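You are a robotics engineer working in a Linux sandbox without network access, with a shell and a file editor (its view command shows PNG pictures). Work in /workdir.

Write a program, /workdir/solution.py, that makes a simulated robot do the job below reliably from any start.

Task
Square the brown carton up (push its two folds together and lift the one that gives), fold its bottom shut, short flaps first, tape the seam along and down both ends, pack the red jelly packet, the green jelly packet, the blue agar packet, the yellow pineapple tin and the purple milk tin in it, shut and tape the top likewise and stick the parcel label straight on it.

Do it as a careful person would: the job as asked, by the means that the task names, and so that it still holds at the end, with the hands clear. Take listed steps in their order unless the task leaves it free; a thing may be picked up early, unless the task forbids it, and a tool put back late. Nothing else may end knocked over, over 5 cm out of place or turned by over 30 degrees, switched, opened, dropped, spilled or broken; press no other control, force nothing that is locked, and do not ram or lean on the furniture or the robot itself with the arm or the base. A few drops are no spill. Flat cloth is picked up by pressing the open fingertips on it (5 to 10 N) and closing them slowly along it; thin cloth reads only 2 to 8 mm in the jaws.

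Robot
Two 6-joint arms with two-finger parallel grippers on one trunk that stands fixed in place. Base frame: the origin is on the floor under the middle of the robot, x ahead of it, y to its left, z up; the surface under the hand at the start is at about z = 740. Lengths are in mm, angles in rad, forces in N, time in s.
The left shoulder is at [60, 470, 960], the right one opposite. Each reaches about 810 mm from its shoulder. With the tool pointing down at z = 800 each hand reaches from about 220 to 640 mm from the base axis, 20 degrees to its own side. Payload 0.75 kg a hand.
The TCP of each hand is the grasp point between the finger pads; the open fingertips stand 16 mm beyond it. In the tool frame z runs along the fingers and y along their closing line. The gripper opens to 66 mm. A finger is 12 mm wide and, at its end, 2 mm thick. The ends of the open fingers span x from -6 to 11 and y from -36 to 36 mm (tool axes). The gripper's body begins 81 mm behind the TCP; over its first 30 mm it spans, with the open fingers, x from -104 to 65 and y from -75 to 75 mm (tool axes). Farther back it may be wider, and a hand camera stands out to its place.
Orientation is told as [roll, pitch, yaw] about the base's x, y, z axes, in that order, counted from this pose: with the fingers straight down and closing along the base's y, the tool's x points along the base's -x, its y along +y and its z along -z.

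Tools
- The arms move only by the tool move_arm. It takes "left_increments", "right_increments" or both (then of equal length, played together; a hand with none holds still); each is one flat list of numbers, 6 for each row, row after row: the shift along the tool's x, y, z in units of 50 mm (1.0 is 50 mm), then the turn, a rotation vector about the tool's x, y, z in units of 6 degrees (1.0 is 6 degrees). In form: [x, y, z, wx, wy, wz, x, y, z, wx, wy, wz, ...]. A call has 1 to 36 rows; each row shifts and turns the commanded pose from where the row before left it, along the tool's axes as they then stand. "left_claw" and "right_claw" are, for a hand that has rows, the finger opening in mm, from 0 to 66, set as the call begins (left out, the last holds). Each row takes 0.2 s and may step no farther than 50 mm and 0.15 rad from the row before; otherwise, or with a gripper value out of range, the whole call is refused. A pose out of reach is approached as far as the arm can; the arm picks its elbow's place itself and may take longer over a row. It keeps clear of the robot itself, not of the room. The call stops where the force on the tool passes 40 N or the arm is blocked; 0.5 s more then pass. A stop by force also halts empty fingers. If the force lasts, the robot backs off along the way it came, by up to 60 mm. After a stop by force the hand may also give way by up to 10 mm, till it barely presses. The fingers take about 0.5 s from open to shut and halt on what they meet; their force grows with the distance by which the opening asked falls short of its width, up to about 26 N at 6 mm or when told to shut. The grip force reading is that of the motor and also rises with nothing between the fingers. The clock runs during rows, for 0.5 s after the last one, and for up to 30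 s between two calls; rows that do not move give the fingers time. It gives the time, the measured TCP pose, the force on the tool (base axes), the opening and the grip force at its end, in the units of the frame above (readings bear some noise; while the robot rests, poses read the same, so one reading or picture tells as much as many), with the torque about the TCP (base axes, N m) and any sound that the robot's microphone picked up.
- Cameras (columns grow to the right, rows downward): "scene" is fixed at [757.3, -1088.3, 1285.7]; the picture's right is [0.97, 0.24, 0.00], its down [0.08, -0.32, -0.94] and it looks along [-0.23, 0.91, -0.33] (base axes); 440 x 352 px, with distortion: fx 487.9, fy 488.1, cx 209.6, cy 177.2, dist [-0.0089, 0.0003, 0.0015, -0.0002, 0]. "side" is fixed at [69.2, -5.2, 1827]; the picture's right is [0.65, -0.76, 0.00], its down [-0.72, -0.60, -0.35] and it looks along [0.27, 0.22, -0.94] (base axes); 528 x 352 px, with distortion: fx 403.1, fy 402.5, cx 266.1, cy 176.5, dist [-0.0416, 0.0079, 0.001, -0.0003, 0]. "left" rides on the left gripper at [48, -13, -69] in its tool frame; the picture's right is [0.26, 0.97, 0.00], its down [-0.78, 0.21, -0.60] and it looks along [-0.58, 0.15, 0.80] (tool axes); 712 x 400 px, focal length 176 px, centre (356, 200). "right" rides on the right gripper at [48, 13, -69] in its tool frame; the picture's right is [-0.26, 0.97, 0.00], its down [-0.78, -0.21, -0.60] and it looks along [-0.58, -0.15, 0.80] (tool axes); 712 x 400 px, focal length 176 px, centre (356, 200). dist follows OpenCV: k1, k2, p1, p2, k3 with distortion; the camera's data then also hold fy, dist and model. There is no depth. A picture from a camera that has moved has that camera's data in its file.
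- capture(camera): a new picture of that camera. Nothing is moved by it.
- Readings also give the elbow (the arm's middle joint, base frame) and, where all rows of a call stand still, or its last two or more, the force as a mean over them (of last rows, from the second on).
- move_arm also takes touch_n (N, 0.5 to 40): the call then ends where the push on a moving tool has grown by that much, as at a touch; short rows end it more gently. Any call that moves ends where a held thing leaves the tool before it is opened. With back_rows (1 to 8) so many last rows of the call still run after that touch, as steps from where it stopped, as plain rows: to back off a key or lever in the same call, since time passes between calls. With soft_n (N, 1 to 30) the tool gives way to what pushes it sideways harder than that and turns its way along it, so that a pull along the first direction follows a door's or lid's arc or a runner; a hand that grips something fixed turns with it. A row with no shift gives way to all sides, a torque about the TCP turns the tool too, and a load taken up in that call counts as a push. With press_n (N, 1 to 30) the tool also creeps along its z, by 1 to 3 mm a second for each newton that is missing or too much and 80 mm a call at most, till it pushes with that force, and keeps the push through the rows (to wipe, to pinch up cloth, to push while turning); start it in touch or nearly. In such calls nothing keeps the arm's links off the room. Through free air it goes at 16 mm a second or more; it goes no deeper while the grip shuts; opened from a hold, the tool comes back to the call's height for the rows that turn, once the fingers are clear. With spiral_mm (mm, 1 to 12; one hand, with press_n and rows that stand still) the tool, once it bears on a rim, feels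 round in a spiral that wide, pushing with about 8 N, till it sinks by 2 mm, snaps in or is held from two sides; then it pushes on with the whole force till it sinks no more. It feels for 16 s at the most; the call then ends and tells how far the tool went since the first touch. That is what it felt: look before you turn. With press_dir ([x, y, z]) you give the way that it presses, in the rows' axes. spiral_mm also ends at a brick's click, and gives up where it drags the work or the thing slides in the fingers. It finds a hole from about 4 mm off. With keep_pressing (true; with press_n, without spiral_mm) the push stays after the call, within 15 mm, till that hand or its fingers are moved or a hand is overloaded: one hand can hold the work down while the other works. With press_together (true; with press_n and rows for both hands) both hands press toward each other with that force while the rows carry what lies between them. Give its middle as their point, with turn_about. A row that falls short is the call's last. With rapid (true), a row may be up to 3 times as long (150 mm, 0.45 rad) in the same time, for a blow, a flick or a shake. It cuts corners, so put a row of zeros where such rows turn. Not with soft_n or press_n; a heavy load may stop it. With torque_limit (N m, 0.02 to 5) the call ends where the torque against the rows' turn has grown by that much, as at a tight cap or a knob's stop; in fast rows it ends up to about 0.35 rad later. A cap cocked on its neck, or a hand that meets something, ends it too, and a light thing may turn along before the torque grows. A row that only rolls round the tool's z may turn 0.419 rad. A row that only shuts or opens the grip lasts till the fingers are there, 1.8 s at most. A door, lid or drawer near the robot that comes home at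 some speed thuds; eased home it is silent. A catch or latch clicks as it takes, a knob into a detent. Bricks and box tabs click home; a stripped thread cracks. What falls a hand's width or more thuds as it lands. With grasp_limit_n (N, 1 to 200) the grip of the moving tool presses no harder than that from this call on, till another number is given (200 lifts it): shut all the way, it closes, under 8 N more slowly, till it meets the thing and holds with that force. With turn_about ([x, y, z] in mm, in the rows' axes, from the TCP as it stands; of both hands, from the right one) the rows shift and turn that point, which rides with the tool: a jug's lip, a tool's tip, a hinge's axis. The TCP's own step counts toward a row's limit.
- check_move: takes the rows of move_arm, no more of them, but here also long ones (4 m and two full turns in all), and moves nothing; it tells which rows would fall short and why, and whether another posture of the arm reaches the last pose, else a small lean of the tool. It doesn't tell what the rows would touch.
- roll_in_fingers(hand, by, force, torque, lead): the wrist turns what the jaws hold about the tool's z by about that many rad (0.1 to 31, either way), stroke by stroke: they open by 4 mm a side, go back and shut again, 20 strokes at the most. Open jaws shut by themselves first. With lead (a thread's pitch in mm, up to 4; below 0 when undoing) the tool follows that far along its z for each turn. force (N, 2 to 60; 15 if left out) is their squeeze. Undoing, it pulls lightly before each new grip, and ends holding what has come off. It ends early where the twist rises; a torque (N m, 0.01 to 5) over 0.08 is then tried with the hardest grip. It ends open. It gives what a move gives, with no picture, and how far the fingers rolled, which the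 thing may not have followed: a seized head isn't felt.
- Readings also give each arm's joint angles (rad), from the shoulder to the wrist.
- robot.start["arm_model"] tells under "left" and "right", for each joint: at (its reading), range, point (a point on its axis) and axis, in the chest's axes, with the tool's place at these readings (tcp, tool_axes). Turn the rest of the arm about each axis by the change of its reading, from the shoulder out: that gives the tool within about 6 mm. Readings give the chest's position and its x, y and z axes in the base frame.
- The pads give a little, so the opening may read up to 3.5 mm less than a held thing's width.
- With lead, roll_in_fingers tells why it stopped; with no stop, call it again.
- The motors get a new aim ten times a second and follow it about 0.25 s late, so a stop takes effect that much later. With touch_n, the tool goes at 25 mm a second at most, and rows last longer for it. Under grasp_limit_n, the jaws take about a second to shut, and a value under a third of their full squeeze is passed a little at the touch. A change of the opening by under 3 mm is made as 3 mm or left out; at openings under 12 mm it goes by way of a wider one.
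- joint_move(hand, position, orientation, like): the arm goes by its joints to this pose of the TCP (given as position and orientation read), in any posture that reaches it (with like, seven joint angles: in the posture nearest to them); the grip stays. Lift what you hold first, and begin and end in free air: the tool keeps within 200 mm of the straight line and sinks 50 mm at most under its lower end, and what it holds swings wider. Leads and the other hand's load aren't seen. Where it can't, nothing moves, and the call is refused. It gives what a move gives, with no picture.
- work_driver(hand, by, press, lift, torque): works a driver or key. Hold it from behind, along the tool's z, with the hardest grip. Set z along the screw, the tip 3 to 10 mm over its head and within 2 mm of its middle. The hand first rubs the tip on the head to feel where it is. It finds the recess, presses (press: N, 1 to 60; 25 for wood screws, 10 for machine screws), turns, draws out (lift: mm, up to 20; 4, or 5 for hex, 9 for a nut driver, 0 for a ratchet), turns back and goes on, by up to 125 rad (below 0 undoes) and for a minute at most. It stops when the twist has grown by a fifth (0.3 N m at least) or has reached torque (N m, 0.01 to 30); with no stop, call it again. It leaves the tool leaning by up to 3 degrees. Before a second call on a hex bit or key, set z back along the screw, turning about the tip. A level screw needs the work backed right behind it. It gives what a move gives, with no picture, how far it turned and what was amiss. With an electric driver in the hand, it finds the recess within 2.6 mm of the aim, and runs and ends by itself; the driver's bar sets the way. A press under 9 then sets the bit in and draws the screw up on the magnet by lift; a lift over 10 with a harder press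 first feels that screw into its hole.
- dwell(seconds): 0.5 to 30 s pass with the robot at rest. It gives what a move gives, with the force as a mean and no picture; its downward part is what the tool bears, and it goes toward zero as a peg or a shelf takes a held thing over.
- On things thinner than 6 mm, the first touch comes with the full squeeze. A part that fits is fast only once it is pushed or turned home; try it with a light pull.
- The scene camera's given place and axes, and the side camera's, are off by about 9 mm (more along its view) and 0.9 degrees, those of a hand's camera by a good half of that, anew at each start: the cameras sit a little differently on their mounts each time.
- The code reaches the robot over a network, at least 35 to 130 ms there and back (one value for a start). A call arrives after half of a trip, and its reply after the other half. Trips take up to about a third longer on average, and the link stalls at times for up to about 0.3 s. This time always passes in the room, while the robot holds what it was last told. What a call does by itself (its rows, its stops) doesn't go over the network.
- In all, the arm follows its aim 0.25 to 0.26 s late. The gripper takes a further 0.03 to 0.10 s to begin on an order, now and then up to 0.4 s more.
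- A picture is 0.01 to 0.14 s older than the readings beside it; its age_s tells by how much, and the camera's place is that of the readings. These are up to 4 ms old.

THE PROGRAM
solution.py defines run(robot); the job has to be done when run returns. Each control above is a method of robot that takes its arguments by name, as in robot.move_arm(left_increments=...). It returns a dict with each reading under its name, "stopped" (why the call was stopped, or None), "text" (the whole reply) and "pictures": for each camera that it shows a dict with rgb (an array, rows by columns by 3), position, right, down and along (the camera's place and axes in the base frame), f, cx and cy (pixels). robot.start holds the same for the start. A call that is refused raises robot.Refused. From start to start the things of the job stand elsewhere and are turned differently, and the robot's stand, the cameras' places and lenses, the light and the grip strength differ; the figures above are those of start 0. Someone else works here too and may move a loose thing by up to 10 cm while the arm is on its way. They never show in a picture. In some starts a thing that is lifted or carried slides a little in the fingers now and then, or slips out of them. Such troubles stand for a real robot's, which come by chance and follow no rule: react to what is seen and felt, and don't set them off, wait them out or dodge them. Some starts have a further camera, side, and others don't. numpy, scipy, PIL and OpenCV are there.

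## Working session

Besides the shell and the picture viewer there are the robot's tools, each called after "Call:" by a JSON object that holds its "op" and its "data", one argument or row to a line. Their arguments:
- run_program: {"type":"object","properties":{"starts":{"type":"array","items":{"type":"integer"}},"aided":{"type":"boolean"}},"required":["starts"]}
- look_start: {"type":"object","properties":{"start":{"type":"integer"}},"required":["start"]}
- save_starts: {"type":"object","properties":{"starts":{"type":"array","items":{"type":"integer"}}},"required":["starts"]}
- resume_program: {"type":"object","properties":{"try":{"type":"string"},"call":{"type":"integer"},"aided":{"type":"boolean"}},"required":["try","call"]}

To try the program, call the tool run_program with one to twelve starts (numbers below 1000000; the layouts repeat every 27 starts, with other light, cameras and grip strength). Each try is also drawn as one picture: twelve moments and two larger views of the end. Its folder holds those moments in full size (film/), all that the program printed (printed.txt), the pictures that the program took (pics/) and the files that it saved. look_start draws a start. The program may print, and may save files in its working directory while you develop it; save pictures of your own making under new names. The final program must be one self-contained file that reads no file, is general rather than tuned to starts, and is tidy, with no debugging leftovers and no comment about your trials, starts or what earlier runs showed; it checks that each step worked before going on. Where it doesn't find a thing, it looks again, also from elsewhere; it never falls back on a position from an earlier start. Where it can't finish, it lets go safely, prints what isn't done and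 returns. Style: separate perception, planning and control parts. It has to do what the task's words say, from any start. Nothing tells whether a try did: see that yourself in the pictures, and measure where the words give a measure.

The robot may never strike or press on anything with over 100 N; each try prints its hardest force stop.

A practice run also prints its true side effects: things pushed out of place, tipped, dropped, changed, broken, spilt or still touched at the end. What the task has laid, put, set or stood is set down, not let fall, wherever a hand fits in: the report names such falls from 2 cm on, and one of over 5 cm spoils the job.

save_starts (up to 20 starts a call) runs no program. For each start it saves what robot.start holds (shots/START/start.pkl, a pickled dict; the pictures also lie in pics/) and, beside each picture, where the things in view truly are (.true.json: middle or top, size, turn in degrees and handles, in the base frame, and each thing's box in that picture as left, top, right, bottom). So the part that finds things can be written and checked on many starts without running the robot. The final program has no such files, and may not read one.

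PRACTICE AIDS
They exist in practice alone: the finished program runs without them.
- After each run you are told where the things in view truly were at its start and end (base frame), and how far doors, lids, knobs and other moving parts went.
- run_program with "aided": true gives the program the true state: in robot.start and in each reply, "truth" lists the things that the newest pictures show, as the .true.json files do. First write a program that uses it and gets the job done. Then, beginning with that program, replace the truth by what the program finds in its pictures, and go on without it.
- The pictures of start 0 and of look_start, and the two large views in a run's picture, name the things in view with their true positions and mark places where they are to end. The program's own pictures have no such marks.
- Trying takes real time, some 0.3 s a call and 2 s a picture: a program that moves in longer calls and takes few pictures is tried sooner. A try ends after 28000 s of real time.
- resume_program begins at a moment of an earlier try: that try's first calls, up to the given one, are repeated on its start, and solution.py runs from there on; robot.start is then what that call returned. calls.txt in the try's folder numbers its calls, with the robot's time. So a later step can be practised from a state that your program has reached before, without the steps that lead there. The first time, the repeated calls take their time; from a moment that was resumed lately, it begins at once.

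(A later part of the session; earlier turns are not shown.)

```bash
cd /workdir && cat prog/0_base.py prog/2_plan.py
```

```text
"""Square up, fold, tape, pack and label a carton with two arms.

Lengths are in mm, forces in N, joint angles in rad and all other angles in degrees.
The file has five parts: geometry, perception, planning, control and the job.
"""
from contextlib import suppress
from dataclasses import astuple, dataclass, field, replace
from functools import partial
from itertools import product
from typing import Callable

import cv2
import numpy as np
from scipy.ndimage import map_coordinates
from scipy.spatial.transform import Rotation

# ======================================================================================
# Geometry
# ======================================================================================

DEG = np.pi / 180
X, Y, Z = np.eye(3)
ZERO = np.zeros(3)
HANDS = ('left', 'right')
SIDES = (('left', 1), ('right', -1))
TABLE, TABLE_EDGE = 740.0, 270.0
DOWN = np.diag([-1.0, 1.0, -1.0])


class Trouble(Exception):
    """A step can't be carried out, or didn't work."""


class Mishap(Trouble):
    """An attempt went wrong in a way that another one may put right."""


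class Unreachable(Mishap):
    """A planned move lies beyond an arm's reach."""


def vec(*values):
    return np.array(values, float)


def unit(v):
    return v / np.linalg.norm(v)


def turn(rotvec):
    return cv2.Rodrigues(np.asarray(rotvec, float))[0]


def about(axis, degrees):
    return turn(axis * degrees * DEG)


def rotvec(R):
    return Rotation.from_matrix(R).as_rotvec()


def sin(degrees):
    return np.sin(degrees * DEG)


def cos(degrees):
    return np.cos(degrees * DEG)


def heading(v):
    return np.arctan2(v[1], v[0]) / DEG


def wrap(degrees, middle=0.0, period=360.0):
    """The equivalent angle that lies nearest to middle."""
    return middle + (degrees - middle + period / 2) % period - period / 2


def aim(azimuth, tilt, roll=0.0):
    """Tool axes: fingers tilted from straight down toward an azimuth, then rolled."""
    return about(Z, azimuth) @ about(Y, -tilt) @ DOWN @ about(Z, roll)


@dataclass(frozen=True)
class Spot:
    """Where a thing stands on the table: u runs along it, v across it."""
    x: float
    y: float
    yaw: float

    @property
    def U(self):
        return vec(cos(self.yaw), sin(self.yaw), 0)

    @property
    def V(self):
        return vec(-sin(self.yaw), cos(self.yaw), 0)

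    def at(self, u=0.0, v=0.0, height=0.0):
        return vec(self.x, self.y, TABLE + height) + u * self.U + v * self.V

    def local(self, point):
        return about(Z, -self.yaw) @ (point - self.at())

    def shifted(self, u=0.0, v=0.0, yaw=0.0):
        return Spot(*self.at(u, v)[:2], self.yaw + yaw)

    def toward(self, other, share):
        return Spot(self.x + (other.x - self.x) * share, self.y + (other.y - self.y) * share,
                    self.yaw + (other.yaw - self.yaw) * share)

    def distance(self, other):
        return np.hypot(self.x - other.x, self.y - other.y)

    def is_near(self, other, distance, angle):
        return self.distance(other) < distance and abs(self.yaw - other.yaw) < angle


SHOULDER = {'left': vec(60, 470, 960), 'right': vec(60, -470, 960)}
JOINT_LOW = vec(-3.054, -1.815, 0.42, -3.054, -1.832, -3.054)
JOINT_HIGH = vec(3.054, 1.2217, 3.106, 3.054, 2.199, 3.054)
MIRROR = vec(-1, 1, 1, -1, 1, -1)
UPPER_ARM, FOREARM, HAND_LENGTH, ELBOW_OFFSET = 305.9, 300.0, 199.8, 0.196
FLANGE = np.array([[0, 0, 1.0], [0, 1, 0], [-1, 0, 0]])
TIP, OPEN = 16.0, 66


@dataclass
class Posture:
    """An arm at given joint angles."""
    p: np.ndarray
    R: np.ndarray
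    axes: np.ndarray
    pivots: np.ndarray

    def jacobian(self, point):
        """How a point on the tool shifts, and the tool turns, with each joint."""
        return np.vstack([np.cross(self.axes, point - self.pivots).T, self.axes.T])


def forward(hand, q):
    base = turn(Z * q[0])
    lean = q[1] + ELBOW_OFFSET
    shoulder = SHOULDER[hand]
    elbow = shoulder + base @ vec(np.sin(lean), 0, np.cos(lean)) * UPPER_ARM
    forearm = base @ turn(Y * (q[1] + q[2] - np.pi / 2))
    wrist = elbow + FOREARM * forearm[:, 0]
    rolled = forearm @ turn(X * q[3])
    R = rolled @ turn(Y * q[4]) @ turn(X * q[5]) @ FLANGE
    axes = np.array([Z, base[:, 1], base[:, 1], forearm[:, 0], rolled[:, 1], R[:, 2]])
    pivots = np.array([shoulder, shoulder, elbow, wrist, wrist, wrist])
    return Posture(wrist + HAND_LENGTH * R[:, 2], R, axes, pivots)


def inverse(hand, p, R, wrist_up=False):
    """Joint angles for a tool pose, or None where it is out of reach."""
    d = p - HAND_LENGTH * R[:, 2] - SHOULDER[hand]
    c = (d @ d - UPPER_ARM ** 2 - FOREARM ** 2) / (2 * UPPER_ARM * FOREARM)
    if abs(c) > 1:
        return None
    bend = np.arccos(c)
    q0 = np.arctan2(d[1], d[0])
    q1 = (np.arctan2(np.hypot(d[0], d[1]), d[2]) - ELBOW_OFFSET
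          - np.arctan2(FOREARM * np.sin(bend), UPPER_ARM + FOREARM * c))
    q2 = bend + ELBOW_OFFSET
    M = (turn(Z * q0) @ turn(Y * (q1 + q2 - np.pi / 2))).T @ R @ FLANGE.T
    s = -1 if wrist_up else 1
    q = vec(q0, q1, q2, np.arctan2(s * M[1, 0], -s * M[2, 0]),
            s * np.arccos(np.clip(M[0, 0], -1, 1)), np.arctan2(s * M[0, 1], s * M[0, 2]))
    return q if np.all(q > JOINT_LOW + 0.02) and np.all(q < JOINT_HIGH - 0.02) else None


def for_hand(hand, q):
    """The left arm's joint angles are the right one's, mirrored."""
    return q * MIRROR if hand == 'left' else q


def read_joints(reply, hand):
    return for_hand(hand, np.delete(np.array(reply[hand + '_joint angles'], float), 2))

# ======================================================================================
# Planning
# ======================================================================================

# ---- From tool poses to rows of joint angles -------------------------------------------

@dataclass(frozen=True)
class Way:
    """A tool pose to go to, with the push to be exerted there (base axes)."""
    p: np.ndarray
    R: np.ndarray
    push: np.ndarray = field(default_factory=ZERO.copy)
    wrist_up: bool = False
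    by_joints: bool = False


@dataclass(frozen=True)
class Row:
    q: np.ndarray
    push: np.ndarray

    def toward(self, other, share):
        return Row(self.q + (other.q - self.q) * share, self.push + (other.push - self.push) * share)


def solve(hand, p, R, wrist_up):
    q = inverse(hand, p, R, wrist_up)
    if q is None:
        raise Unreachable(f'the {hand} hand cannot reach {np.round(p).tolist()}')
    return q


def leg(hand, start, way):
    """The row for each share of the leg from start to way: straight, or by the joints."""
    end = Row(solve(hand, way.p, way.R, way.wrist_up), way.push)
    if way.by_joints or way.wrist_up != (start.q[4] < 0):
        return lambda share: start.toward(end, share)
    first = forward(hand, start.q)
    spin = rotvec(first.R.T @ way.R)

    def row(share):
        p, R = first.p + (way.p - first.p) * share, first.R @ turn(spin * share)
        return replace(start.toward(end, share), q=solve(hand, p, R, way.wrist_up))
    return row


def pieces(hand, a, b, step, spin):
    """Into how many rows the stretch between two rows has to be cut."""
    pa, pb = forward(hand, a.q), forward(hand, b.q)
    return max(np.linalg.norm(pb.p - pa.p) / step, np.abs(b.q - a.q).max() / 0.2,
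               np.linalg.norm(rotvec(pa.R.T @ pb.R)) / (spin * DEG), 1e-3)


def plan_rows(starts, ways, step, spin):
    """Cut the hands' ways into rows; the n-th ways of both hands are reached together."""
    ways = {hand: w if isinstance(w, list) else [w] for hand, w in ways.items()}
    rows = [starts]
    for n in range(max(map(len, ways.values()))):
        legs = {hand: leg(hand, rows[-1][hand], w[min(n, len(w) - 1)]) for hand, w in ways.items()}
        count = int(np.ceil(max(pieces(hand, rows[-1][hand], legs[hand](1), step, spin)
                                for hand in ways)))
        for k in range(1, count + 1):
            last, new = rows[-1], {hand: legs[hand](k / count) for hand in ways}
            if any(np.abs(new[hand].q - last[hand].q).max() > 2.5 for hand in ways):
                raise Unreachable('a wrist would have to turn past its stop')
            cuts = int(np.ceil(max(pieces(hand, last[hand], new[hand], step, spin)
                                   for hand in ways) / 1.15))
            rows += [{hand: last[hand].toward(new[hand], c / cuts) for hand in ways}
                     for c in range(1, cuts + 1)]
    return rows[1:]


# ---- Ways that many steps share --------------------------------------------------------

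def reaching(point, R, contact=(0, 0, TIP), push=ZERO, **options):
    """The way that brings a point of the tool (the fingertips, unless told) to a point."""
    return Way(point - R @ vec(*contact), R, push, **options)


def raised(way, by):
    return replace(way, p=way.p + Z * by, push=ZERO)


def drawn_back(way, by):
    return replace(way, p=way.p - way.R[:, 2] * by, push=ZERO)


def both(steps):
    """A list of {hand: way} as {hand: list of ways}."""
    return {hand: [step[hand] for step in steps] for hand in steps[0]}


def firsts(ways):
    return {hand: series[0] for hand, series in ways.items()}


def within_reach(hand, way):
    q = inverse(hand, way.p, way.R, way.wrist_up)
    return q is not None and q[2] > 0.75


def passable(hand, ways):
    """Whether the arm can follow these ways, from the first one on."""
    try:
        plan_rows({hand: Row(solve(hand, ways[0].p, ways[0].R, False), ZERO)}, {hand: ways[1:]}, 10, 6)
    except Unreachable:
        return False
    return all(within_reach(hand, way) for way in ways)


def highest(hand, way, height):
    """The way raised to a height over the table, or as near to that as the arm reaches."""
    for rise in np.arange(TABLE + height - way.p[2], 0, -10):
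        if within_reach(hand, raised(way, rise)):
            return raised(way, rise)
    return raised(way, 0)


def getting_clear(hand, way, height):
    """Back along the fingers, as far as the arm reaches, and then up."""
    back = next((w for w in (drawn_back(way, by) for by in (50, 25)) if within_reach(hand, w)), raised(way, 0))
    return [back, highest(hand, back, height)]


def over_the_top(hand, start, end, height):
    """Up, across by the joints and down again."""
    return [highest(hand, start, height), replace(highest(hand, end, height), by_joints=True), end]


def at_joints(hand, q):
    """A way by the joints; q is given for the right arm and mirrored for the left."""
    posture = forward(hand, for_hand(hand, q))
    return Way(posture.p, posture.R, by_joints=True)


SURVEY = [vec(*q) for q in (
    (0.30, 0.05, 1.75, 0.00, 1.10, 0.10), (0.55, 0.11, 1.87, 0.18, 0.55, -0.43),
    (0.72, -0.09, 2.05, 0.79, 0.33, 0.36), (0.93, 0.12, 1.62, -0.14, 1.31, 1.07),
    (0.01, 0.64, 1.18, 1.06, 1.71, 1.90), (-0.14, 0.52, 1.46, 0.87, 1.63, -0.25),
    (-0.18, 0.58, 1.51, 0.98, 1.69, -1.77), (0.11, 0.52, 1.38, 0.47, 1.76, -2.81),
    (-0.01, -0.09, 2.47, 1.90, 0.55, -2.54), (0.76, 0.35, 1.36, -0.10, 1.14, -2.52),
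    (0.35, 0.20, 1.55, 0.00, 1.20, -0.20))]

REST = vec(0.25, -0.15, 1.75, 0.0, 1.25, 0.0)
LOOKOUTS = [REST + vec(swing, lean, -0.9 * lean, 0, 0.42 - 1.45 * lean, 0)
            for swing, leans in ((0.4, (0, 0.2, 0.4)), (-0.1, (0.4, 0.2, 0))) for lean in leans]
GLANCES = ((0, 0, 0), (70, 0, 50), (-70, 0, 50), (0, 80, 50), (0, -80, 50), (0, 0, 110))


def glance(point, R, ahead, number):
    """Looking at a point that lies ahead (tool axes); later glances come from other places."""
    return reaching(point, R, vec(*ahead) + GLANCES[number % len(GLANCES)])


# ---- The tape gun on the table ---------------------------------------------------------

GUN_WEIGHT, GUN_MIDDLE = 4.0, vec(56, 10, 37)
PAD, PAD_HEIGHT = vec(0, 0, 9), 24.0
END_GRIP, TAPE_GRIP = 90.0, 60.0
GUN_TILT = USUAL_HOLD.tilt


def gun_park(goods):
    """A place for the gun beyond whatever stands on the right."""
    return Spot(485, min(-430, min(spot.y for spot in goods) - 135), 0)


def gun_return(home):
    """The gun's own place, or a finger's width off it where the box has come to stand close by."""
    return replace(home, y=home.y - np.clip(home.y + 215, 0, 15))


def gun_held(spot, flipped, grip, rise=0.0, pitch=0.0, nearer=0.0, pad=PAD_HEIGHT):
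    """The fingers on the handle, so far from the gun's middle, which is raised about its roller.

    pitch leans the fingers toward the roller; nearer draws the gun along toward the robot.
    """
    s, lever = -1 if flipped else 1, GUN_END + grip
    u = s * (GUN_END - lever * cos(rise) + pad * sin(rise)) - nearer
    return reaching(spot.at(u, 0, lever * sin(rise) + pad * cos(rise)), aim(spot.yaw, s * pitch), PAD)


def to_handle(spot, flipped, grip, pitch=0.0):
    """Down well clear of the gun's side plate, then along the handle."""
    clear = gun_held(spot, flipped, max(grip, 74), pitch=pitch)
    return [raised(clear, 45), clear, gun_held(spot, flipped, grip, pitch=pitch)]


def for_the_wrist(spot):
    """The spot, turned by as little as it takes to keep the right wrist off its stops."""
    outward = heading(spot.at() - SHOULDER['right'])
    return replace(spot, yaw=outward + np.clip(wrap(spot.yaw - outward), -160, 160))


def gun_raising(spot, flipped, pitch):
    """The gun swings in the fingers till it nearly stands on its roller; a far one is drawn nearer."""
    roller_is_far = flipped != (cos(spot.yaw) > 0)
    nearer = cos(spot.yaw) * (max(0, spot.x - 400) if roller_is_far else max(-30, spot.x - 515))
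    return [gun_held(spot, flipped, END_GRIP, 65 * k, pitch + (15 - pitch) * k, nearer * k)
            for k in (0.2, 0.4, 0.6, 0.8, 1)]


def gun_lifting(way):
    """Off the table, and round till the hand faces ahead."""
    return [raised(way, 55), Way(way.p + 55 * Z, aim(0, 15), by_joints=True)]


def gun_picking(spot, flipped):
    """The ways to the handle, up and away, with the fingers as upright as the arm's reach allows."""
    def stages(pitch):
        raising = gun_raising(spot, flipped, pitch)
        return to_handle(spot, flipped, END_GRIP, pitch), raising, gun_lifting(raising[-1])
    options = [stages(pitch) for pitch in (0, -12, 12, -24, 24)]
    return next((option for option in options if passable('right', sum(option, []))), options[0])


def gun_laying(spot, flipped, slid=0.0):
    """The reverse of raising: the roller touches down first and is drawn to its place."""
    nearer = 25 if flipped else max(-25, spot.x - 415)
    return [gun_held(spot, flipped, END_GRIP + slid, rise, 35 * rise / 65, nearer * share, 2 * GUN_AXIS - PAD_HEIGHT)
            for rise, share in ((65, 1), (55, 0.95), (42, 0.9), (28, 0.85), (14, 0.7), (5, 0), (-0.4, 0))]


def gun_taking(spot, slid=0.0):
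    """The flipped gun swings to its working angle, and from there on turns with the hand."""
    return [gun_held(spot, True, TAPE_GRIP + slid, rise, min(0, 90 - GUN_TILT - rise), -rise / 4)
            for rise in (0, 12, 25, 37, 45, 65)]


def gun_tipping(R, p, room):
< truncated lines 411-570 >
...)

    def on_flap(self, hand, long, angle, radius, R, force=0.0, face=1):
        """The fingertips on a flap's outer (1) or inner (-1) face."""
        s = dict(SIDES)[hand]
        out, side, hinge = (s * self.spot.V, WIDTH, LONG_HINGE) if long else (-s * self.spot.U, LENGTH, SHORT_HINGE)
        normal = face * (out * cos(angle) + Z * sin(angle))
        point = (self.spot.at(height=self.middle + hinge - 1) + out * (side + BOARD) / 2
                 + radius * (Z * cos(angle) - out * sin(angle)) + 6.5 * normal)
        return reaching(point, R, push=-force * normal)

    def straddling(self, states):
        """Both hands, closing along the box; a state is u, v, height over the top, tilt and push inward."""
        return both([{hand: replace(self.tips(-s * u, v, over, self.spot.yaw + 90, tilt), push=s * force * self.spot.U)
                      for hand, s in SIDES} for u, v, over, tilt, force in states])


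OVER_SHORT_FLAP = ((156, 10, 87, 25, 0),)
SHORT_FLAP_IN = ((156, 22, 42, 18, 0), (135, 22, 39, 18, 3), (109, 22, 34, 18, 5.5), (102, 22, 23, 18, 5),
                 (104, 22, 7, 18, 2), (104, 22, -30, 18, 0))
SHORT_FLAP_DOWN = ((104, 22, 60, 18, 0), (104, 22, -30, 18, 0))
OFF_SHORT_FLAP = ((99, 22, 22, 18, 0), (120, 10, 92, 25, 0))


def folding_long(box, hand, start):
    """Closed fingers push a long flap from outside until it lies flat."""
    R = aim(-dict(SIDES)[hand] * 90, 45)
    return [box.on_flap(hand, True, angle, 56, R, np.interp(angle, (-60, 0, 12, 88), (0, 1.5, 3, 6)))
            for angle in range(start, 91, 15)]


def outside_long(box, hand, v, over):
    """Over a long flap's edge and down on its outer side."""
    s = dict(SIDES)[hand]
    return [box.tips(-s * 20, s * v, 100, -s * 90, 45), box.tips(0, s * v, over, -s * 90, 45)]


def off_long(box, hand):
    s = dict(SIDES)[hand]
    return [box.tips(0, s * 30, 42, -s * 90, 45), box.tips(-s * 30, s * 60, 95, -s * 90, 45)]


def splaying(box, long, start):
    """From inside, the flaps are bent outward to make room for the hands."""
    def axes(hand):
        return aim(-60 if hand == 'left' else 70, 35) if long else aim(box.spot.yaw + 90, 22)
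    steps = [{hand: box.on_flap(hand, long, angle, 55, axes(hand), 2 * (angle <= 0), -1) for hand in HANDS}
             for angle in (start, 0, -20, -40, -60, -80)]
    return both([{hand: raised(way, 45) for hand, way in steps[0].items()}] + steps
                + [{hand: raised(way, 85) for hand, way in steps[-2].items()}])


def on_short(box, hand, angle, radius):
    force = np.interp(angle, (-60, 0, 90), (0, 1.5, 2))
    return box.on_flap(hand, False, angle, radius, aim(-dict(SIDES)[hand] * 90, 50), force)


def folding_short(box):
    """The splayed short flaps of the full box are pushed in with closed fingers."""
    outside = [{hand: box.tips(-s * 192, 0, over, -s * 90, 50) for hand, s in SIDES} for over in (115, 14)]
    return both(outside + [{hand: on_short(box, hand, angle, min(62, 63 - angle / 6)) for hand in HANDS}
                           for angle in (-65, -45, -30, -15, 0, 20, 40, 60, 80, 100, 114)])


def off_short(box):
    """The left hand eases its short flap; the right one leaves its own."""
    return {'left': on_short(box, 'left', 97, 40),
            'right': [box.tips(66, 0, 6, 90, 50), box.tips(80, 0, 66, 90, 50)]}


def bridging(box):
    """The right hand's open fingers come down on both short flaps."""
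    return [box.tips(u, -35, over, box.spot.yaw + 90, 25)
            for u, over in ((30, 66), (22, 31), (16, 11), (6, -2), (4, -20))]


def to_far_long(box):
    return [box.tips(-75, 0, 16, -90, 50), box.tips(-110, 0, 96, -90, 50), *outside_long(box, 'left', 165, 20)]


def holding_far_long(box):
    """The left hand, keeping to its own side, folds the far long flap half way; then down, and holds it."""
    ways = folding_long(replace(box, spot=box.spot.shifted(u=-33)), 'left', -60)
    return ways[:8], ways[8:] + [replace(ways[-1], push=-14 * Z)]


def off_bridge(box):
    """The right hand leans away from the left one as it rises."""
    return [box.tips(0, -44, 14, box.spot.yaw + 90, 34), box.tips(8, -95, 70, box.spot.yaw + 100, 40),
            outside_long(box, 'right', 165, 20)[0]]


# ---- Taping ----------------------------------------------------------------------------

# The roller's way: u, v, height over the top, the gun's lean, push along u, push down.
# v makes up for how far the arm gives sideways under these pushes.
OVER_FIRST_EDGE = ((-122, -6, -4, 5, 2, 0), (-122, -3, 28, 8, 1, 0), (-90, 0, 28, 8, 0.5, 0))
ALONG_SEAM = ((-90, 0, 12, 8, 0.5, 14), (-70, 0, 12, 8, 2.5, 13), (0, 1, 12, 15, 2.5, 13), (96, 2, 12, 45, 2.5, 9))
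DOWN_SECOND_END = ((100, 2, 13, 58, 3, 0), (138, 2, 13, 62, 3, 0), (138, 2, -11, 66, 1, 2), (121, 2, -13, 68, -8, 1),
                   (121, 2, -58, 68, -8, 2))
CUTTING = ((121, 2, -56, 34, -5, 0),)
OFF_SECOND_END = ((160, 2, -56, 40, 0, 0), (190, -100, 41, 20, 0, 0))

# One pass after another: how far to the side of the seam it aims, and how much harder it begins.
PASSES = ((0, 0), (-8, 0.5), (8, -0.8), (0, 1), (-12, -0.8), (12, 0.5), (-4, 1), (4, -0.8))


def to_first_end(box):
    places = ((-150, -140, 160 - box.top), (-150, -60, max(-57, 75 - box.top)), (-140, -6, -57))
    return [(*place, 0, 0, 0) for place in places]


def on_first_end(grip, harder):
    """Onto the wall and up it. Too light a push lays no tape, and too hard a one pries weak fingers open."""
    push = np.interp(grip, (22, 30), (9, 10.5)) + harder
    return ((-123, -6, -57, 0, 0, 0), (-121, -10, -57, -3, push, 0)), ((-121, -10, -6, 0, push, 0),)


def on_seam(grip, harder):
    """Onto the seam, a little way along it and on to its end. Weak fingers let the gun swing, so they push less."""
    share, swing = np.interp(grip, (22, 30), (0.72, 1)) + harder / 10, np.interp(grip, (22, 30), (4, 0))
    states = [(u, v + swing, *rest, share * down) for u, v, *rest, down in ALONG_SEAM]
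    return states[:1], states[1:2], states[2:]


def rolling(box, hold, states, aside):
    spot = box.spot.shifted(v=aside)
    return [reaching(spot.at(u, v, box.top + over), about(spot.V, lean) @ aim(spot.yaw + 90, hold.tilt), hold.roller,
                     along * spot.U - down * Z) for u, v, over, lean, along, down in states]


def landing(box):
    """The left hand's open fingers press both long flaps down, then lean out of the gun's way."""
    yaw = box.spot.yaw
    return [box.tips(30, 0, over, yaw + swivel, tilt, down) for over, swivel, tilt, down in (
        (85, -18, 28, 0), (46, -18, 28, 2), (8, -18, 28, 8), (7, -42, 35, 6), (7, -60, 50, 6), (5, -65, 55, 17))]


def making_way(box):
    yaw = box.spot.yaw
    return [box.tips(30, 0, 9, yaw - 65, 55), box.tips(30, 15, 51, yaw - 65, 55), box.tips(-10, 110, 91, yaw - 52, 55)]


def steadying(box):
    return [box.tips(-35, 0, over, box.spot.yaw - 27, 45, down) for over, down in ((61, 0), (16, 0), (5, 4), (3, 20))]


SHOWING_GUN = reaching(vec(400, -235, TABLE + 270), aim(75, GUN_TILT), PAD)


def fit_to_tape(hold):
    return abs(hold.tilt - USUAL_HOLD.tilt) < 7 and np.linalg.norm(hold.roller - USUAL_HOLD.roller) < 20


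def gun_glance(number):
    return {'left': glance(SHOWING_GUN.p - 60 * Z, aim(-80, 55), (-30, 0, 250), number)}


def end_glances(box, number):
    """Each camera on the end of the box that lies on its side."""
    return {hand: glance(box.spot.at(-s * 95, 0, box.top - 30), aim(azimuth, 32), (-20, 0, 175), number)
            for (hand, s), azimuth in zip(SIDES, (-65, 85))}


# ---- Turning the box over --------------------------------------------------------------

def by_corners(spot, middle, roll, pitch, apart=1.0, squeeze=0.0, spin=180.0):
    """Open fingers astride two opposite corners; the box is rolled about the line between them."""
    diagonal = HALF_LENGTH * spot.U - HALF_WIDTH * spot.V
    rolled = about(unit(diagonal), roll)
    ways = {}
    for hand, s in SIDES:
        inward = s * unit(spot.U - spot.V)
        R = rolled @ aim(heading(inward), 90 - pitch, -s * spin)
        point = spot.at(height=middle) + rolled @ (-s * diagonal + (33 - apart) * inward - 22 * Z)
        ways[hand] = reaching(point, R, push=s * squeeze * unit(diagonal))
    return ways


def to_corners(spot):
    """The wrists wind up beforehand, so that they can make the half turn."""
    return ([by_corners(spot, STANDING + 100, 0, 35, 70, spin=spin) for spin in (0, 60, 120, 180)]
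            + [by_corners(spot, STANDING, 0, 35, apart) for apart in (45, 4)])


def off_corners(spot):
    return [by_corners(spot, middle, 180, pitch, apart)
            for middle, pitch, apart in ((SITTING - 2, -35, 2), (SITTING + 13, -35, 50), (200, -45, 60))]


def shifting(box, end):
    """The box slides along the table between the hands, whichever way its flaps stand."""
    def step(share, apart, squeeze=0, rise=0):
        return by_corners(box.spot.toward(end, share), max(box.middle, 91) + rise, 0, 35, apart, squeeze, spin=0)
    return [step(0, 70, rise=80), step(0, 45), step(0, 4), *(step(k / 4, 1, 9) for k in range(5)),
            step(1, 4), step(1, 45), step(1, 70, rise=80)]


def turning_over(start, end):
    aloft = Spot(415, 5, -52)
    return both([by_corners(start, STANDING + 25, 0, 33, squeeze=12)]
                + [by_corners(aloft, 195, roll, 30 - roll / 3, squeeze=12) for roll in range(0, 181, 15)]
                + [by_corners(end, middle, 180, -35, squeeze=12) for middle in (140, 65)])


def turned_over(spot):
    return spot.shifted(yaw=-2 * np.arctan2(HALF_WIDTH, HALF_LENGTH) / DEG)


# ---- Packing ---------------------------------------------------------------------------

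@dataclass(frozen=True)
class Cell:
    """A good's place in the box, and how the hand tilts along it and leans off its wall."""
    u: float
    v: float
    tilt: float
    lean: float


CELLS = {'red': Cell(62, 33, 28, 19), 'green': Cell(62, -33, 28, -19), 'blue': Cell(-66, -30, 8, -12),
         'yellow': Cell(-70, 32, 8, 19), 'purple': Cell(-12, 15, 0, 15)}
CARRYING = 215.0


def nearer_hand(spot):
    return 'left' if spot.y > 0 else 'right'


@dataclass(frozen=True)
class Obstacle:
    """A block on the table that the hand has to keep out of."""
    spot: Spot
    length: float
    width: float
    height: float

    def distance(self, points):
        local = (points - self.spot.at(height=self.height / 2)) @ about(Z, self.spot.yaw)
        beyond = np.abs(local) - vec(self.length, self.width, self.height) / 2
        return (np.linalg.norm(np.maximum(beyond, 0), axis=1) + np.minimum(beyond.max(1), 0)).min()


PLATFORM = Obstacle(Spot(100, 0, 0), 200, 1200, 115)


def obstacles(goods, label, gun_spot, box):
    return [Obstacle(spot, good.length, good.width, good.height) for good, spot in goods.items()] + [
        PLATFORM,
        Obstacle(label, LABEL_LENGTH + 10, LABEL_WIDTH + 10, FEEDER + 5),
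        Obstacle(label.shifted(u=25), 128, 130, FEEDER + 5),
        Obstacle(gun_spot.shifted(v=17), 2 * GUN_END, 130, 2 * GUN_AXIS),
        Obstacle(box.spot, LENGTH + 120, WIDTH + 10, box.top + 65),
        Obstacle(box.spot, LENGTH + 10, WIDTH + 120, box.top + 65)]


def hand_points(gap):
    """Points on the outside of the fingers, the gripper's body and the camera (tool axes)."""
    fingers = [(x * np.interp(back, (-TIP, 81), (6, 22)),
                y * (gap / 2 + np.interp(back, (-TIP, 0, 20, 40, 81), (2, 8, 20, 28, 42))), -back)
               for back in np.arange(-TIP, 81, 6) for x in (-1, 1) for y in (-1, 1)]
    body = [(x, y, z) for x in (-30, 0, 30) for y in (-75, -40, 0, 40, 75) for z in (-81, -115, -150)]
    ends = [(x, y, z - back) for x, z in ((-104, -85), (65, -62)) for y in (-30, 0, 30) for back in (0, 35, 70)]
    return np.array(fingers + body + ends)


def opening_for(good):
    return min(good.width + (11 if good.lie == RIGHT_WAY_UP else 22), OPEN)


def grasps(good, spot):
    """Ways to take a good, each with how far it is from the plainest one."""
    tilt = CELLS[good.kind].tilt
    if good.round:
        usual = -80 if nearer_hand(spot) == 'left' else -20
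        options = [(aim(usual + swivel, tilt), 0, abs(swivel) / 30) for swivel in (0, 20, -20, 40, -40, 60)]
    else:
        options = [(about(spot.U, lean) @ aim(spot.yaw + half_turn, tilt + more), back * cos(half_turn),
                    abs(lean) / 12 + abs(more) / 10 + back / 20 + half_turn / 90)
                   for lean in (0, 10, -10, 20, -20) for more in (0, 10, -10) for back in (0, 10)
                   for half_turn in (0, 180)]
    return [(Way(spot.at(-back, 0, good.height - 1 + 12 * abs(R[2, 1])), R), oddness) for R, back, oddness in options]


def picking(good, spot, around):
    """The plainest grasp that leaves the hand room among the obstacles around."""
    hand, points = nearer_hand(spot), hand_points(opening_for(good))

    def merit(grasp):
        way, oddness = grasp
        swept = np.vstack([points @ way.R.T + drawn_back(way, by).p for by in (0, 28, 55)])
        return min([7] + [obstacle.distance(swept) for obstacle in around]) - oddness
    for way, _ in sorted(grasps(good, spot), key=merit, reverse=True):
        if passable(hand, [drawn_back(way, 85), way, *lifting(hand, way)]):
            return way
    raise Unreachable(f'the {good.name} lies out of reach')


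def lifting(hand, way):
    """Straight off the table, then back along the fingers and up past the flaps."""
    return [raised(way, 30), *getting_clear(hand, raised(way, 30), CARRYING)]


def packing(box, good, middle):
    """The way that sets a good into its cell; middle is the good's, in the tool's axes."""
    cell, spot = CELLS[good.kind], box.spot
    height = FLOOR + good.height / 2 + good.width / 2 * sin(abs(cell.lean)) + 3
    return reaching(spot.at(cell.u, cell.v, height), about(spot.U, cell.lean) @ aim(spot.yaw, cell.tilt), middle)


# ---- The label -------------------------------------------------------------------------

LABEL_V, LABEL_BITE = -30.0, 12.0


def at_label(spot, u, height, tilt=70):
    """The left fingers, one above the other, pointing along the label."""
    return reaching(spot.at(u, 0, height), aim(spot.yaw, tilt, 90), wrist_up=True)


def peeling(label):
    end = LABEL_BITE - LABEL_LENGTH / 2
    return [at_label(label, end - back, FEEDER + up)
            for back, up in ((45, 22), (0, 2), (30, 12), (100, 42), (120, 102))]


def laying_label(box):
    """The drooping far end touches first; the hand then sinks and draws back."""
    line = box.spot.shifted(v=LABEL_V)
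    return [at_label(line, u, box.top + over, tilt) for u, over, tilt in (
        (-26, 95, 70), (-26, 58, 70), (-32, 40, 68), (-40, 23, 65), (-44, 6, 62),
        (-44, 13, 62), (-80, 17, 62), (-130, 65, 62))]


def ready_to_dab(box):
    return box.tips(120, -100, 165, 60, 20)


def dabbing(box, u):
    return [box.tips(u, LABEL_V + v, over, box.spot.yaw + 90, 20, down)
            for v in (-18, 18) for over, down in ((14, 0), (2, 7), (14, 0))]
```

```bash
cd /workdir && sed -n 1,380p prog/4_job.py
```

```text
# ======================================================================================
# The job
# ======================================================================================

GENTLE, LIGHT, FIRM = 10, 12, 200
BUMP = 20
TRIES = 3
FLAT = 8
UPRIGHT, SPLAYED, AJAR, SHUT = (0,) * 4, (-45,) * 4, (55, 85, 55, 85), (90,) * 4
HALF_FOLDED = [(near, short, far, short) for short in (75, -45) for near, far in product((55, 0, -45), repeat=2)]


class Job:
    """The steps, each of which looks before it acts and checks what it did."""

    def __init__(self, robot):
        self.calibration = Calibration()
        self.arms = Arms(robot, self.calibration)
        self.carton = self.box = self.label = self.gun = self.gun_home = self.gun_place = self.hold = None
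        self.shear, self.flaps, self.flipped, self.gun_astray = 2.0, UPRIGHT, False, False
        self.goods, self.views, self.set_down = {}, [], None

    def steps(self):
        return (('find the things', self.survey), ('lay the tape gun ready', self.park_gun),
                ('square the carton up', self.square), ('stand it up', self.stand_up),
                ('fold its bottom shut', self.fold_bottom), ('tape the bottom', self.tape),
                ('turn the box over', self.turn_box), ('pack the goods', self.fill),
                ('fold the top shut', self.fold_top), ('tape the top', self.tape),
                ('put the tape gun back', self.return_gun), ('stick the label on', self.stick_label))

    # ---- Trying and letting go ---------------------------------------------------------

    def repeat(self, failure, act, done, tries=TRIES):
        """Call act(number) till done() tells that it has worked, and give what that told."""
        for number in range(tries):
            try:
                act(number)
            except Mishap:
                self.let_go()
            result = done()
            if result:
                return result
        raise Trouble(failure)

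    def let_go(self):
        """Set down what a hand still holds, open both and lift them clear."""
        arms = self.arms
        for _ in range(TRIES):
            with suppress(Mishap):
                if self.set_down:
                    self.set_down()
                break
        self.set_down = None
        for hand in HANDS:
            arms.carry(hand)
        with suppress(Mishap):
            arms.stay(HANDS, 4, claw=OPEN)
        for hand in sorted(HANDS, key=lambda h: -arms.pose(h).p[2]):
            with suppress(Mishap):
                arms.move({hand: getting_clear(hand, arms.goal(hand), 260)}, step=15)
            with suppress(Mishap):
                arms.jump(hand, for_hand(hand, REST))

    # ---- Looking -----------------------------------------------------------------------

    def look(self, ways, height=0):
        self.arms.travel(ways, height, claw=OPEN)
        self.views = [self.arms.view(hand) for hand in ways]
        return self.views

    def sweep(self, postures, height=0, hands=HANDS):
        """Pictures from the hands in a series of postures."""
        return [view for n, q in enumerate(postures)
                for view in self.look({hand: at_joints(hand, q) for hand in hands}, 0 if n else height)]

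    def search(self, find, glances, height, tries=len(GLANCES)):
        """Look from one place after another till find(views) gives something."""
        for number in range(tries):
            with suppress(Mishap):
                found = find(self.look(glances(number), height))
                if found:
                    return found
        return None

    def follow_up(self, find, glances, spot, height):
        """Look at a thing from close by till it is seen where it was expected; None if it is lost."""
        for _ in range(TRIES):
            expected, spot = spot, self.search(lambda views: find(views, spot), lambda n: glances(spot, n), height)
            if not spot or spot.distance(expected) < 20:
                return spot
        return None

    def survey(self):
        def act(number):
            postures = [q + vec(-0.12 * number, 0, 0, 0, 0, 0) for q in SURVEY]
            for hand in HANDS:
                self.arms.jump(hand, for_hand(hand, postures[0]))
            views = self.sweep(postures)
            self.carton = calibrate(views, self.calibration)
            self.gun = likeliest(views, sought_gun(False))
            self.label = likeliest(views, sought_label())
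            self.goods = {good: likeliest(views, sought_good(good), self.gun if good.kind == 'red' else None)
                          for good in GOODS}
            self.arms.rest(*HANDS)

        def likeliest(views, sought, avoid=None):
            return next(iter(sought.guess(views, avoid=avoid)), None)

        def done():
            return all((self.carton, self.gun, self.label, *self.goods.values()))
        self.repeat('not all of them are to be seen', act, done)

    # ---- The tape gun on the table -----------------------------------------------------

    def see_gun(self):
        def find(views, spot):
            found = find_gun(views, spot, self.flipped)
            if found:
                self.flipped = found[1]
            return found and found[0]

        def glances(spot, number):
            handle = spot.at(95 if self.flipped else -75, 0, GUN_AXIS)
            return {'right': glance(handle, aim(spot.yaw, 0), (0, 0, 90), number)}
        found = not self.gun_astray and self.follow_up(find, glances, self.gun, 200)
        if found:
            self.gun = found
        else:
            self.seek_gun()

    def seek_gun(self):
        """Look for the gun from high up; one that stands on its roll is tipped onto its side."""
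        self.gun_astray = True
        for swing in (0, 0.15, -0.2) * 2:
            with suppress(Mishap):
                postures = [q + vec(swing, 0, 0, 0, 0, 0) for q in LOOKOUTS]
                lie, pose = find_fallen_gun(self.sweep(postures, 290, ['right']))
                if lie and lie.flat:
                    self.gun, self.flipped = Spot(*pose[1][:2], wrap(heading(pose[0][:, 1]) - 90)), lie.flipped
                    return
                if lie:
                    self.tip_gun_over(gun_tipping(*pose, self.gun_place or self.gun))
        raise Trouble('the tape gun cannot be found lying flat')

    def tip_gun_over(self, ways):
        arms = self.arms
        arms.travel({'right': ways[0]}, 290, claw=56)
        arms.move({'right': ways[1]}, step=5, touch=BUMP)
        arms.stay(['right'], 7, claw=0, grip=FIRM)
        arms.move({'right': ways[2:-1]}, step=10)
        arms.stay(['right'], 4, claw=56)
        arms.move({'right': ways[-1]}, step=12)

    def check_gun(self):
        if not 15 < self.arms.gap('right') < 27:
            raise Mishap('the fingers do not hold the tape gun')

    def gun_lies(self, flipped, spot, distance):
        return self.flipped == flipped and self.gun.is_near(spot, distance, 18)

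    def grasp_gun(self, ways):
        """Take the handle lightly, so that the gun can swing in the fingers."""
        self.arms.travel({'right': ways[0]}, 290 if self.gun_astray else 0, claw=52)
        self.arms.move({'right': ways[1:]}, step=10)
        self.gun_astray = True
        self.arms.stay(['right'], 9, claw=0, grip=LIGHT)
        self.check_gun()
        self.arms.carry('right', Load(GUN_WEIGHT / 3))

    def lower_gun(self, laying, spot, flipped, rescue=False):
        """Feel for the table with the roller, let the gun swing down and let go of it.

        laying(slid) gives the ways for a gun that has slid so far through the fingers.
        """
        arms, touch, slid = self.arms, raised(laying(0)[0], 7 if flipped else 0), 0
        self.check_gun()
        if rescue:
            arms.move({'left': getting_clear('left', arms.goal('left'), 290)}, step=15)
            arms.move({'right': over_the_top('right', arms.goal('right'), highest('right', touch, 345), 390)}, step=20)
        else:
            arms.move({'right': raised(touch, 50)}, step=20)
        try:
            arms.move({'right': touch}, step=5, touch=BUMP)
        except Stopped:
            self.check_gun()
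            slid = np.clip((arms.pose('right').p[2] - touch.p[2]) / sin(65), 0, 85)
        arms.carry('right', Load(GUN_WEIGHT / 3))
        arms.move({'right': laying(slid)[1:]}, step=15, claw=0, grip=LIGHT)
        self.check_gun()
        self.gun, self.flipped, self.set_down, self.gun_astray = spot, flipped, None, False
        arms.carry('right')
        arms.stay(['right'], 4, claw=55)
        arms.shift('right', Z * 60)

    def turn_gun_over(self, flipped, target):
        """Turn the gun end over end till it lies at target, flipped or not; between turns it lies at its place."""
        def act(number):
            over = not self.flipped
            spot = target if over == flipped else self.gun_place
            approach, raising, leaving = gun_picking(for_the_wrist(self.gun), self.flipped)
            lay_down = partial(self.lower_gun, partial(gun_laying, spot, over), spot, over)
            self.grasp_gun(approach)
            arms.move({'right': raising}, step=15)
            arms.stay(['right'], 3, claw=0, grip=FIRM)
            arms.carry('right', Load(GUN_WEIGHT))
            self.set_down = partial(lay_down, rescue=True)
            arms.move({'right': leaving}, step=20)
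            lay_down()

        def done():
            self.see_gun()
            return self.gun_lies(flipped, target, 28)
        arms = self.arms
        self.repeat('the tape gun cannot be turned over', act, done, 2 * TRIES)

    def ready_gun(self):
        self.see_gun()
        if not self.gun_lies(True, self.gun_place, 60):
            self.turn_gun_over(True, self.gun_place)

    def park_gun(self):
        self.see_gun()
        self.gun_home, self.gun_place = self.gun, gun_park(self.goods.values())
        self.turn_gun_over(True, self.gun_place)
        self.arms.rest('right')

    def return_gun(self):
        self.arms.rest('left')
        self.see_gun()
        self.turn_gun_over(False, gun_return(self.gun_home))
        self.arms.rest('right')

    # ---- Setting the carton up ---------------------------------------------------------

    def see_lying(self):
        middle = self.carton.shifted(u=WIDTH / 2 * cos(self.shear))
        top = 40 + 0.8 * WIDTH * sin(self.shear)
        found = self.search(lambda views: find_lying(views, self.carton, self.shear),
                            lambda n: box_glance(middle, top, n), 260)
        if not found:
            raise Trouble('the carton is not to be found')
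        self.carton, self.shear = found.spot, found.values[3]

    def bring_carton(self):
        """Drag the flat carton to where both arms reach its folds."""
        def act(number):
            arms.travel(pressing_flat(self.carton, 40), 160, claw=40)
            arms.move(pressing_flat(self.carton, 10, -4 * Z), step=8, hold=1)
            arms.move(dragging(self.carton, place), step=10, spin=3)
            self.carton = place
            arms.move({hand: [replace(way, push=-2 * Z), raised(way, 40)]
                       for hand, way in pressing_flat(place, 10).items()}, step=12)

        def done():
            self.see_lying()
            return self.carton.is_near(place, 20, 8)
        arms, place = self.arms, squaring_place(self.goods.values())
        if not done():
            self.repeat('the carton cannot be brought within reach', act, done, TRIES + 1)

    def corner(self, hand):
        posture = self.arms.pose(hand)
        return posture.p + posture.R @ CORNER

    def span(self):
        return np.linalg.norm(self.corner('left') - self.corner('right'))

    def take_folds(self, poke):
        """Fingertips jam when they slide on the table, so the left hand hovers as it closes up."""
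        arms, upright = self.arms, (3, poke[1])
        for apart in (12, 19):
            beside = flat_folds(self.carton, upright, 0, apart=apart, down=1)
            arms.travel({hand: raised(way, 30) for hand, way in beside.items()}, 160, claw=56)
            arms.move(beside, step=8, hold=1)
            if all(arms.pose(hand).p[2] < beside[hand].p[2] + 6 for hand in HANDS):
                break
        hover = arms.pose('left').p[2] - beside['left'].p[2] + 2.5
        stop = self.carton.local(self.corner('right'))[0]
        spot = self.carton.shifted(u=stop - LENGTH / 2 - WIDTH)
        pushing = flat_folds(spot, upright, 5)['left']
        arms.move({'left': [raised(beside['left'], hover + 1), replace(pushing, p=pushing.p + Z * hover)]},
                  step=5, hold=2)
        fold = spot.shifted(u=spot.local(self.corner('left'))[0] + LENGTH / 2)
        landed = flat_folds(fold, poke, 0, apart=2, down=1)['left']
        arms.move({'left': [raised(landed, hover + 2), landed]}, step=5, spin=4, hold=1)
        self.carton = spot.toward(fold, 0.5)
        arms.move(flat_folds(self.carton, poke, 8, down=1), hold=2)

    def break_open(self, poke):
        """Push the flat carton's folds together and lift the right one till it gives."""
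        self.take_folds(poke)
        arms, spot = self.arms, self.carton
        near = self.carton = replace(spot, x=385)
        arms.move(both([flat_folds(spot.toward(near, k), poke, 8, k) for k in (0.1, 0.4, 0.7, 1)]), step=10, hold=1)
        flat = self.span()
        for squeeze in range(11, 30, 2):
            arms.move(flat_folds(near, poke, squeeze, 1), hold=1)
            if self.span() < flat - 8:
                self.shear = 45
                return
        arms.move(both([flat_folds(near, poke, 7, k) for k in (1, 0.6, 0.3, 0)]), step=10)
        arms.move(flat_folds(near, poke, 0, apart=14), step=8)
        raise Mishap('the fold does not give')

    def take_open_folds(self):
        beside = open_folds(self.carton, self.shear, 0, 0, 12)
        self.arms.travel({hand: raised(way, 30) for hand, way in beside.items()}, 200, claw=56)
        self.arms.move(beside, step=8)

    def square(self):
        def act(number):
            if self.shear < FLAT:
                self.bring_carton()
            for hand in HANDS:
                arms.carry(hand, Load(contact=CORNER))
            if self.shear < FLAT:
                self.break_open(POKES[number % len(POKES)])
            else:
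                self.take_open_folds()
            arms.move(pushing_open(self.carton, self.shear), step=7)
            arms.move(overbending(self.carton, place, self.shear), step=8, hold=3)
            arms.move(letting_out(place), step=8)
            self.carton, self.shear = place, 80
            for hand in HANDS:
                arms.carry(hand)

        def done():
            self.see_lying()
            return self.shear > 55
        arms, place = self.arms, tube_place(self.goods.values(), self.label)
        self.repeat('the carton does not open', act, done, 2 * TRIES)

    def pinch_flaps(self):
        self.arms.stay(HANDS, 7, claw=0, grip=LIGHT)
        if min(map(self.arms.gap, HANDS)) < BOARD / 3:
            raise Mishap('the fingers missed a flap')

    def stand_up(self):
        def act(number):
            if number:
                self.see_lying()
                if self.shear < 55:
                    self.square()
            tube = self.carton.shifted(u=WIDTH / 2 * cos(self.shear))
            ways = to_lying_flaps(tube)
            arms.travel(ways[0], 260, claw=40)
            arms.move(both(ways[1:-1]))
            arms.move(ways[-1], step=10)
            self.pinch_flaps()
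            arms.move(tumbling(tube, STOOD_UP), step=15)
            arms.move(pinch(STOOD_UP, STANDING - 2, tilt=-25), step=5)
            arms.stay(HANDS, 4, claw=20)
            self.box = Box(STOOD_UP, STANDING)
            self.carry_box()
        arms, self.box = self.arms, Box(STOOD_UP, STANDING)
        self.repeat('the carton does not stand', act, lambda: self.sees_box(UPRIGHT))

    # ---- The opened box ----------------------------------------------------------------

    def sees_box(self, *looks, kind='card', hands=HANDS, afar=False):
        """Look for the box, its upper flaps at about one of these sets of angles; update its place and theirs."""
        box = self.box
        top = box.top + FLAP * max(0, cos(np.abs(looks[0]).min()))

        def glances(number):
            ways = box_glance(box.spot, top, number, afar)
            return {hand: ways[hand] for hand in hands}
        found = self.search(lambda views: find_box(views, box.spot, box.middle, looks, kind), glances, top + 45)
        if found:
            self.box, self.flaps = replace(box, spot=found.spot), tuple(found.values[4:])
        return bool(found)

    def see_box(self, *looks, **options):
        if not self.sees_box(*looks, **options):
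            raise Trouble('the box is not to be found')

    def carry_box(self):
        """The fingers stand open astride the upright short flaps: take the box to the work place."""
```

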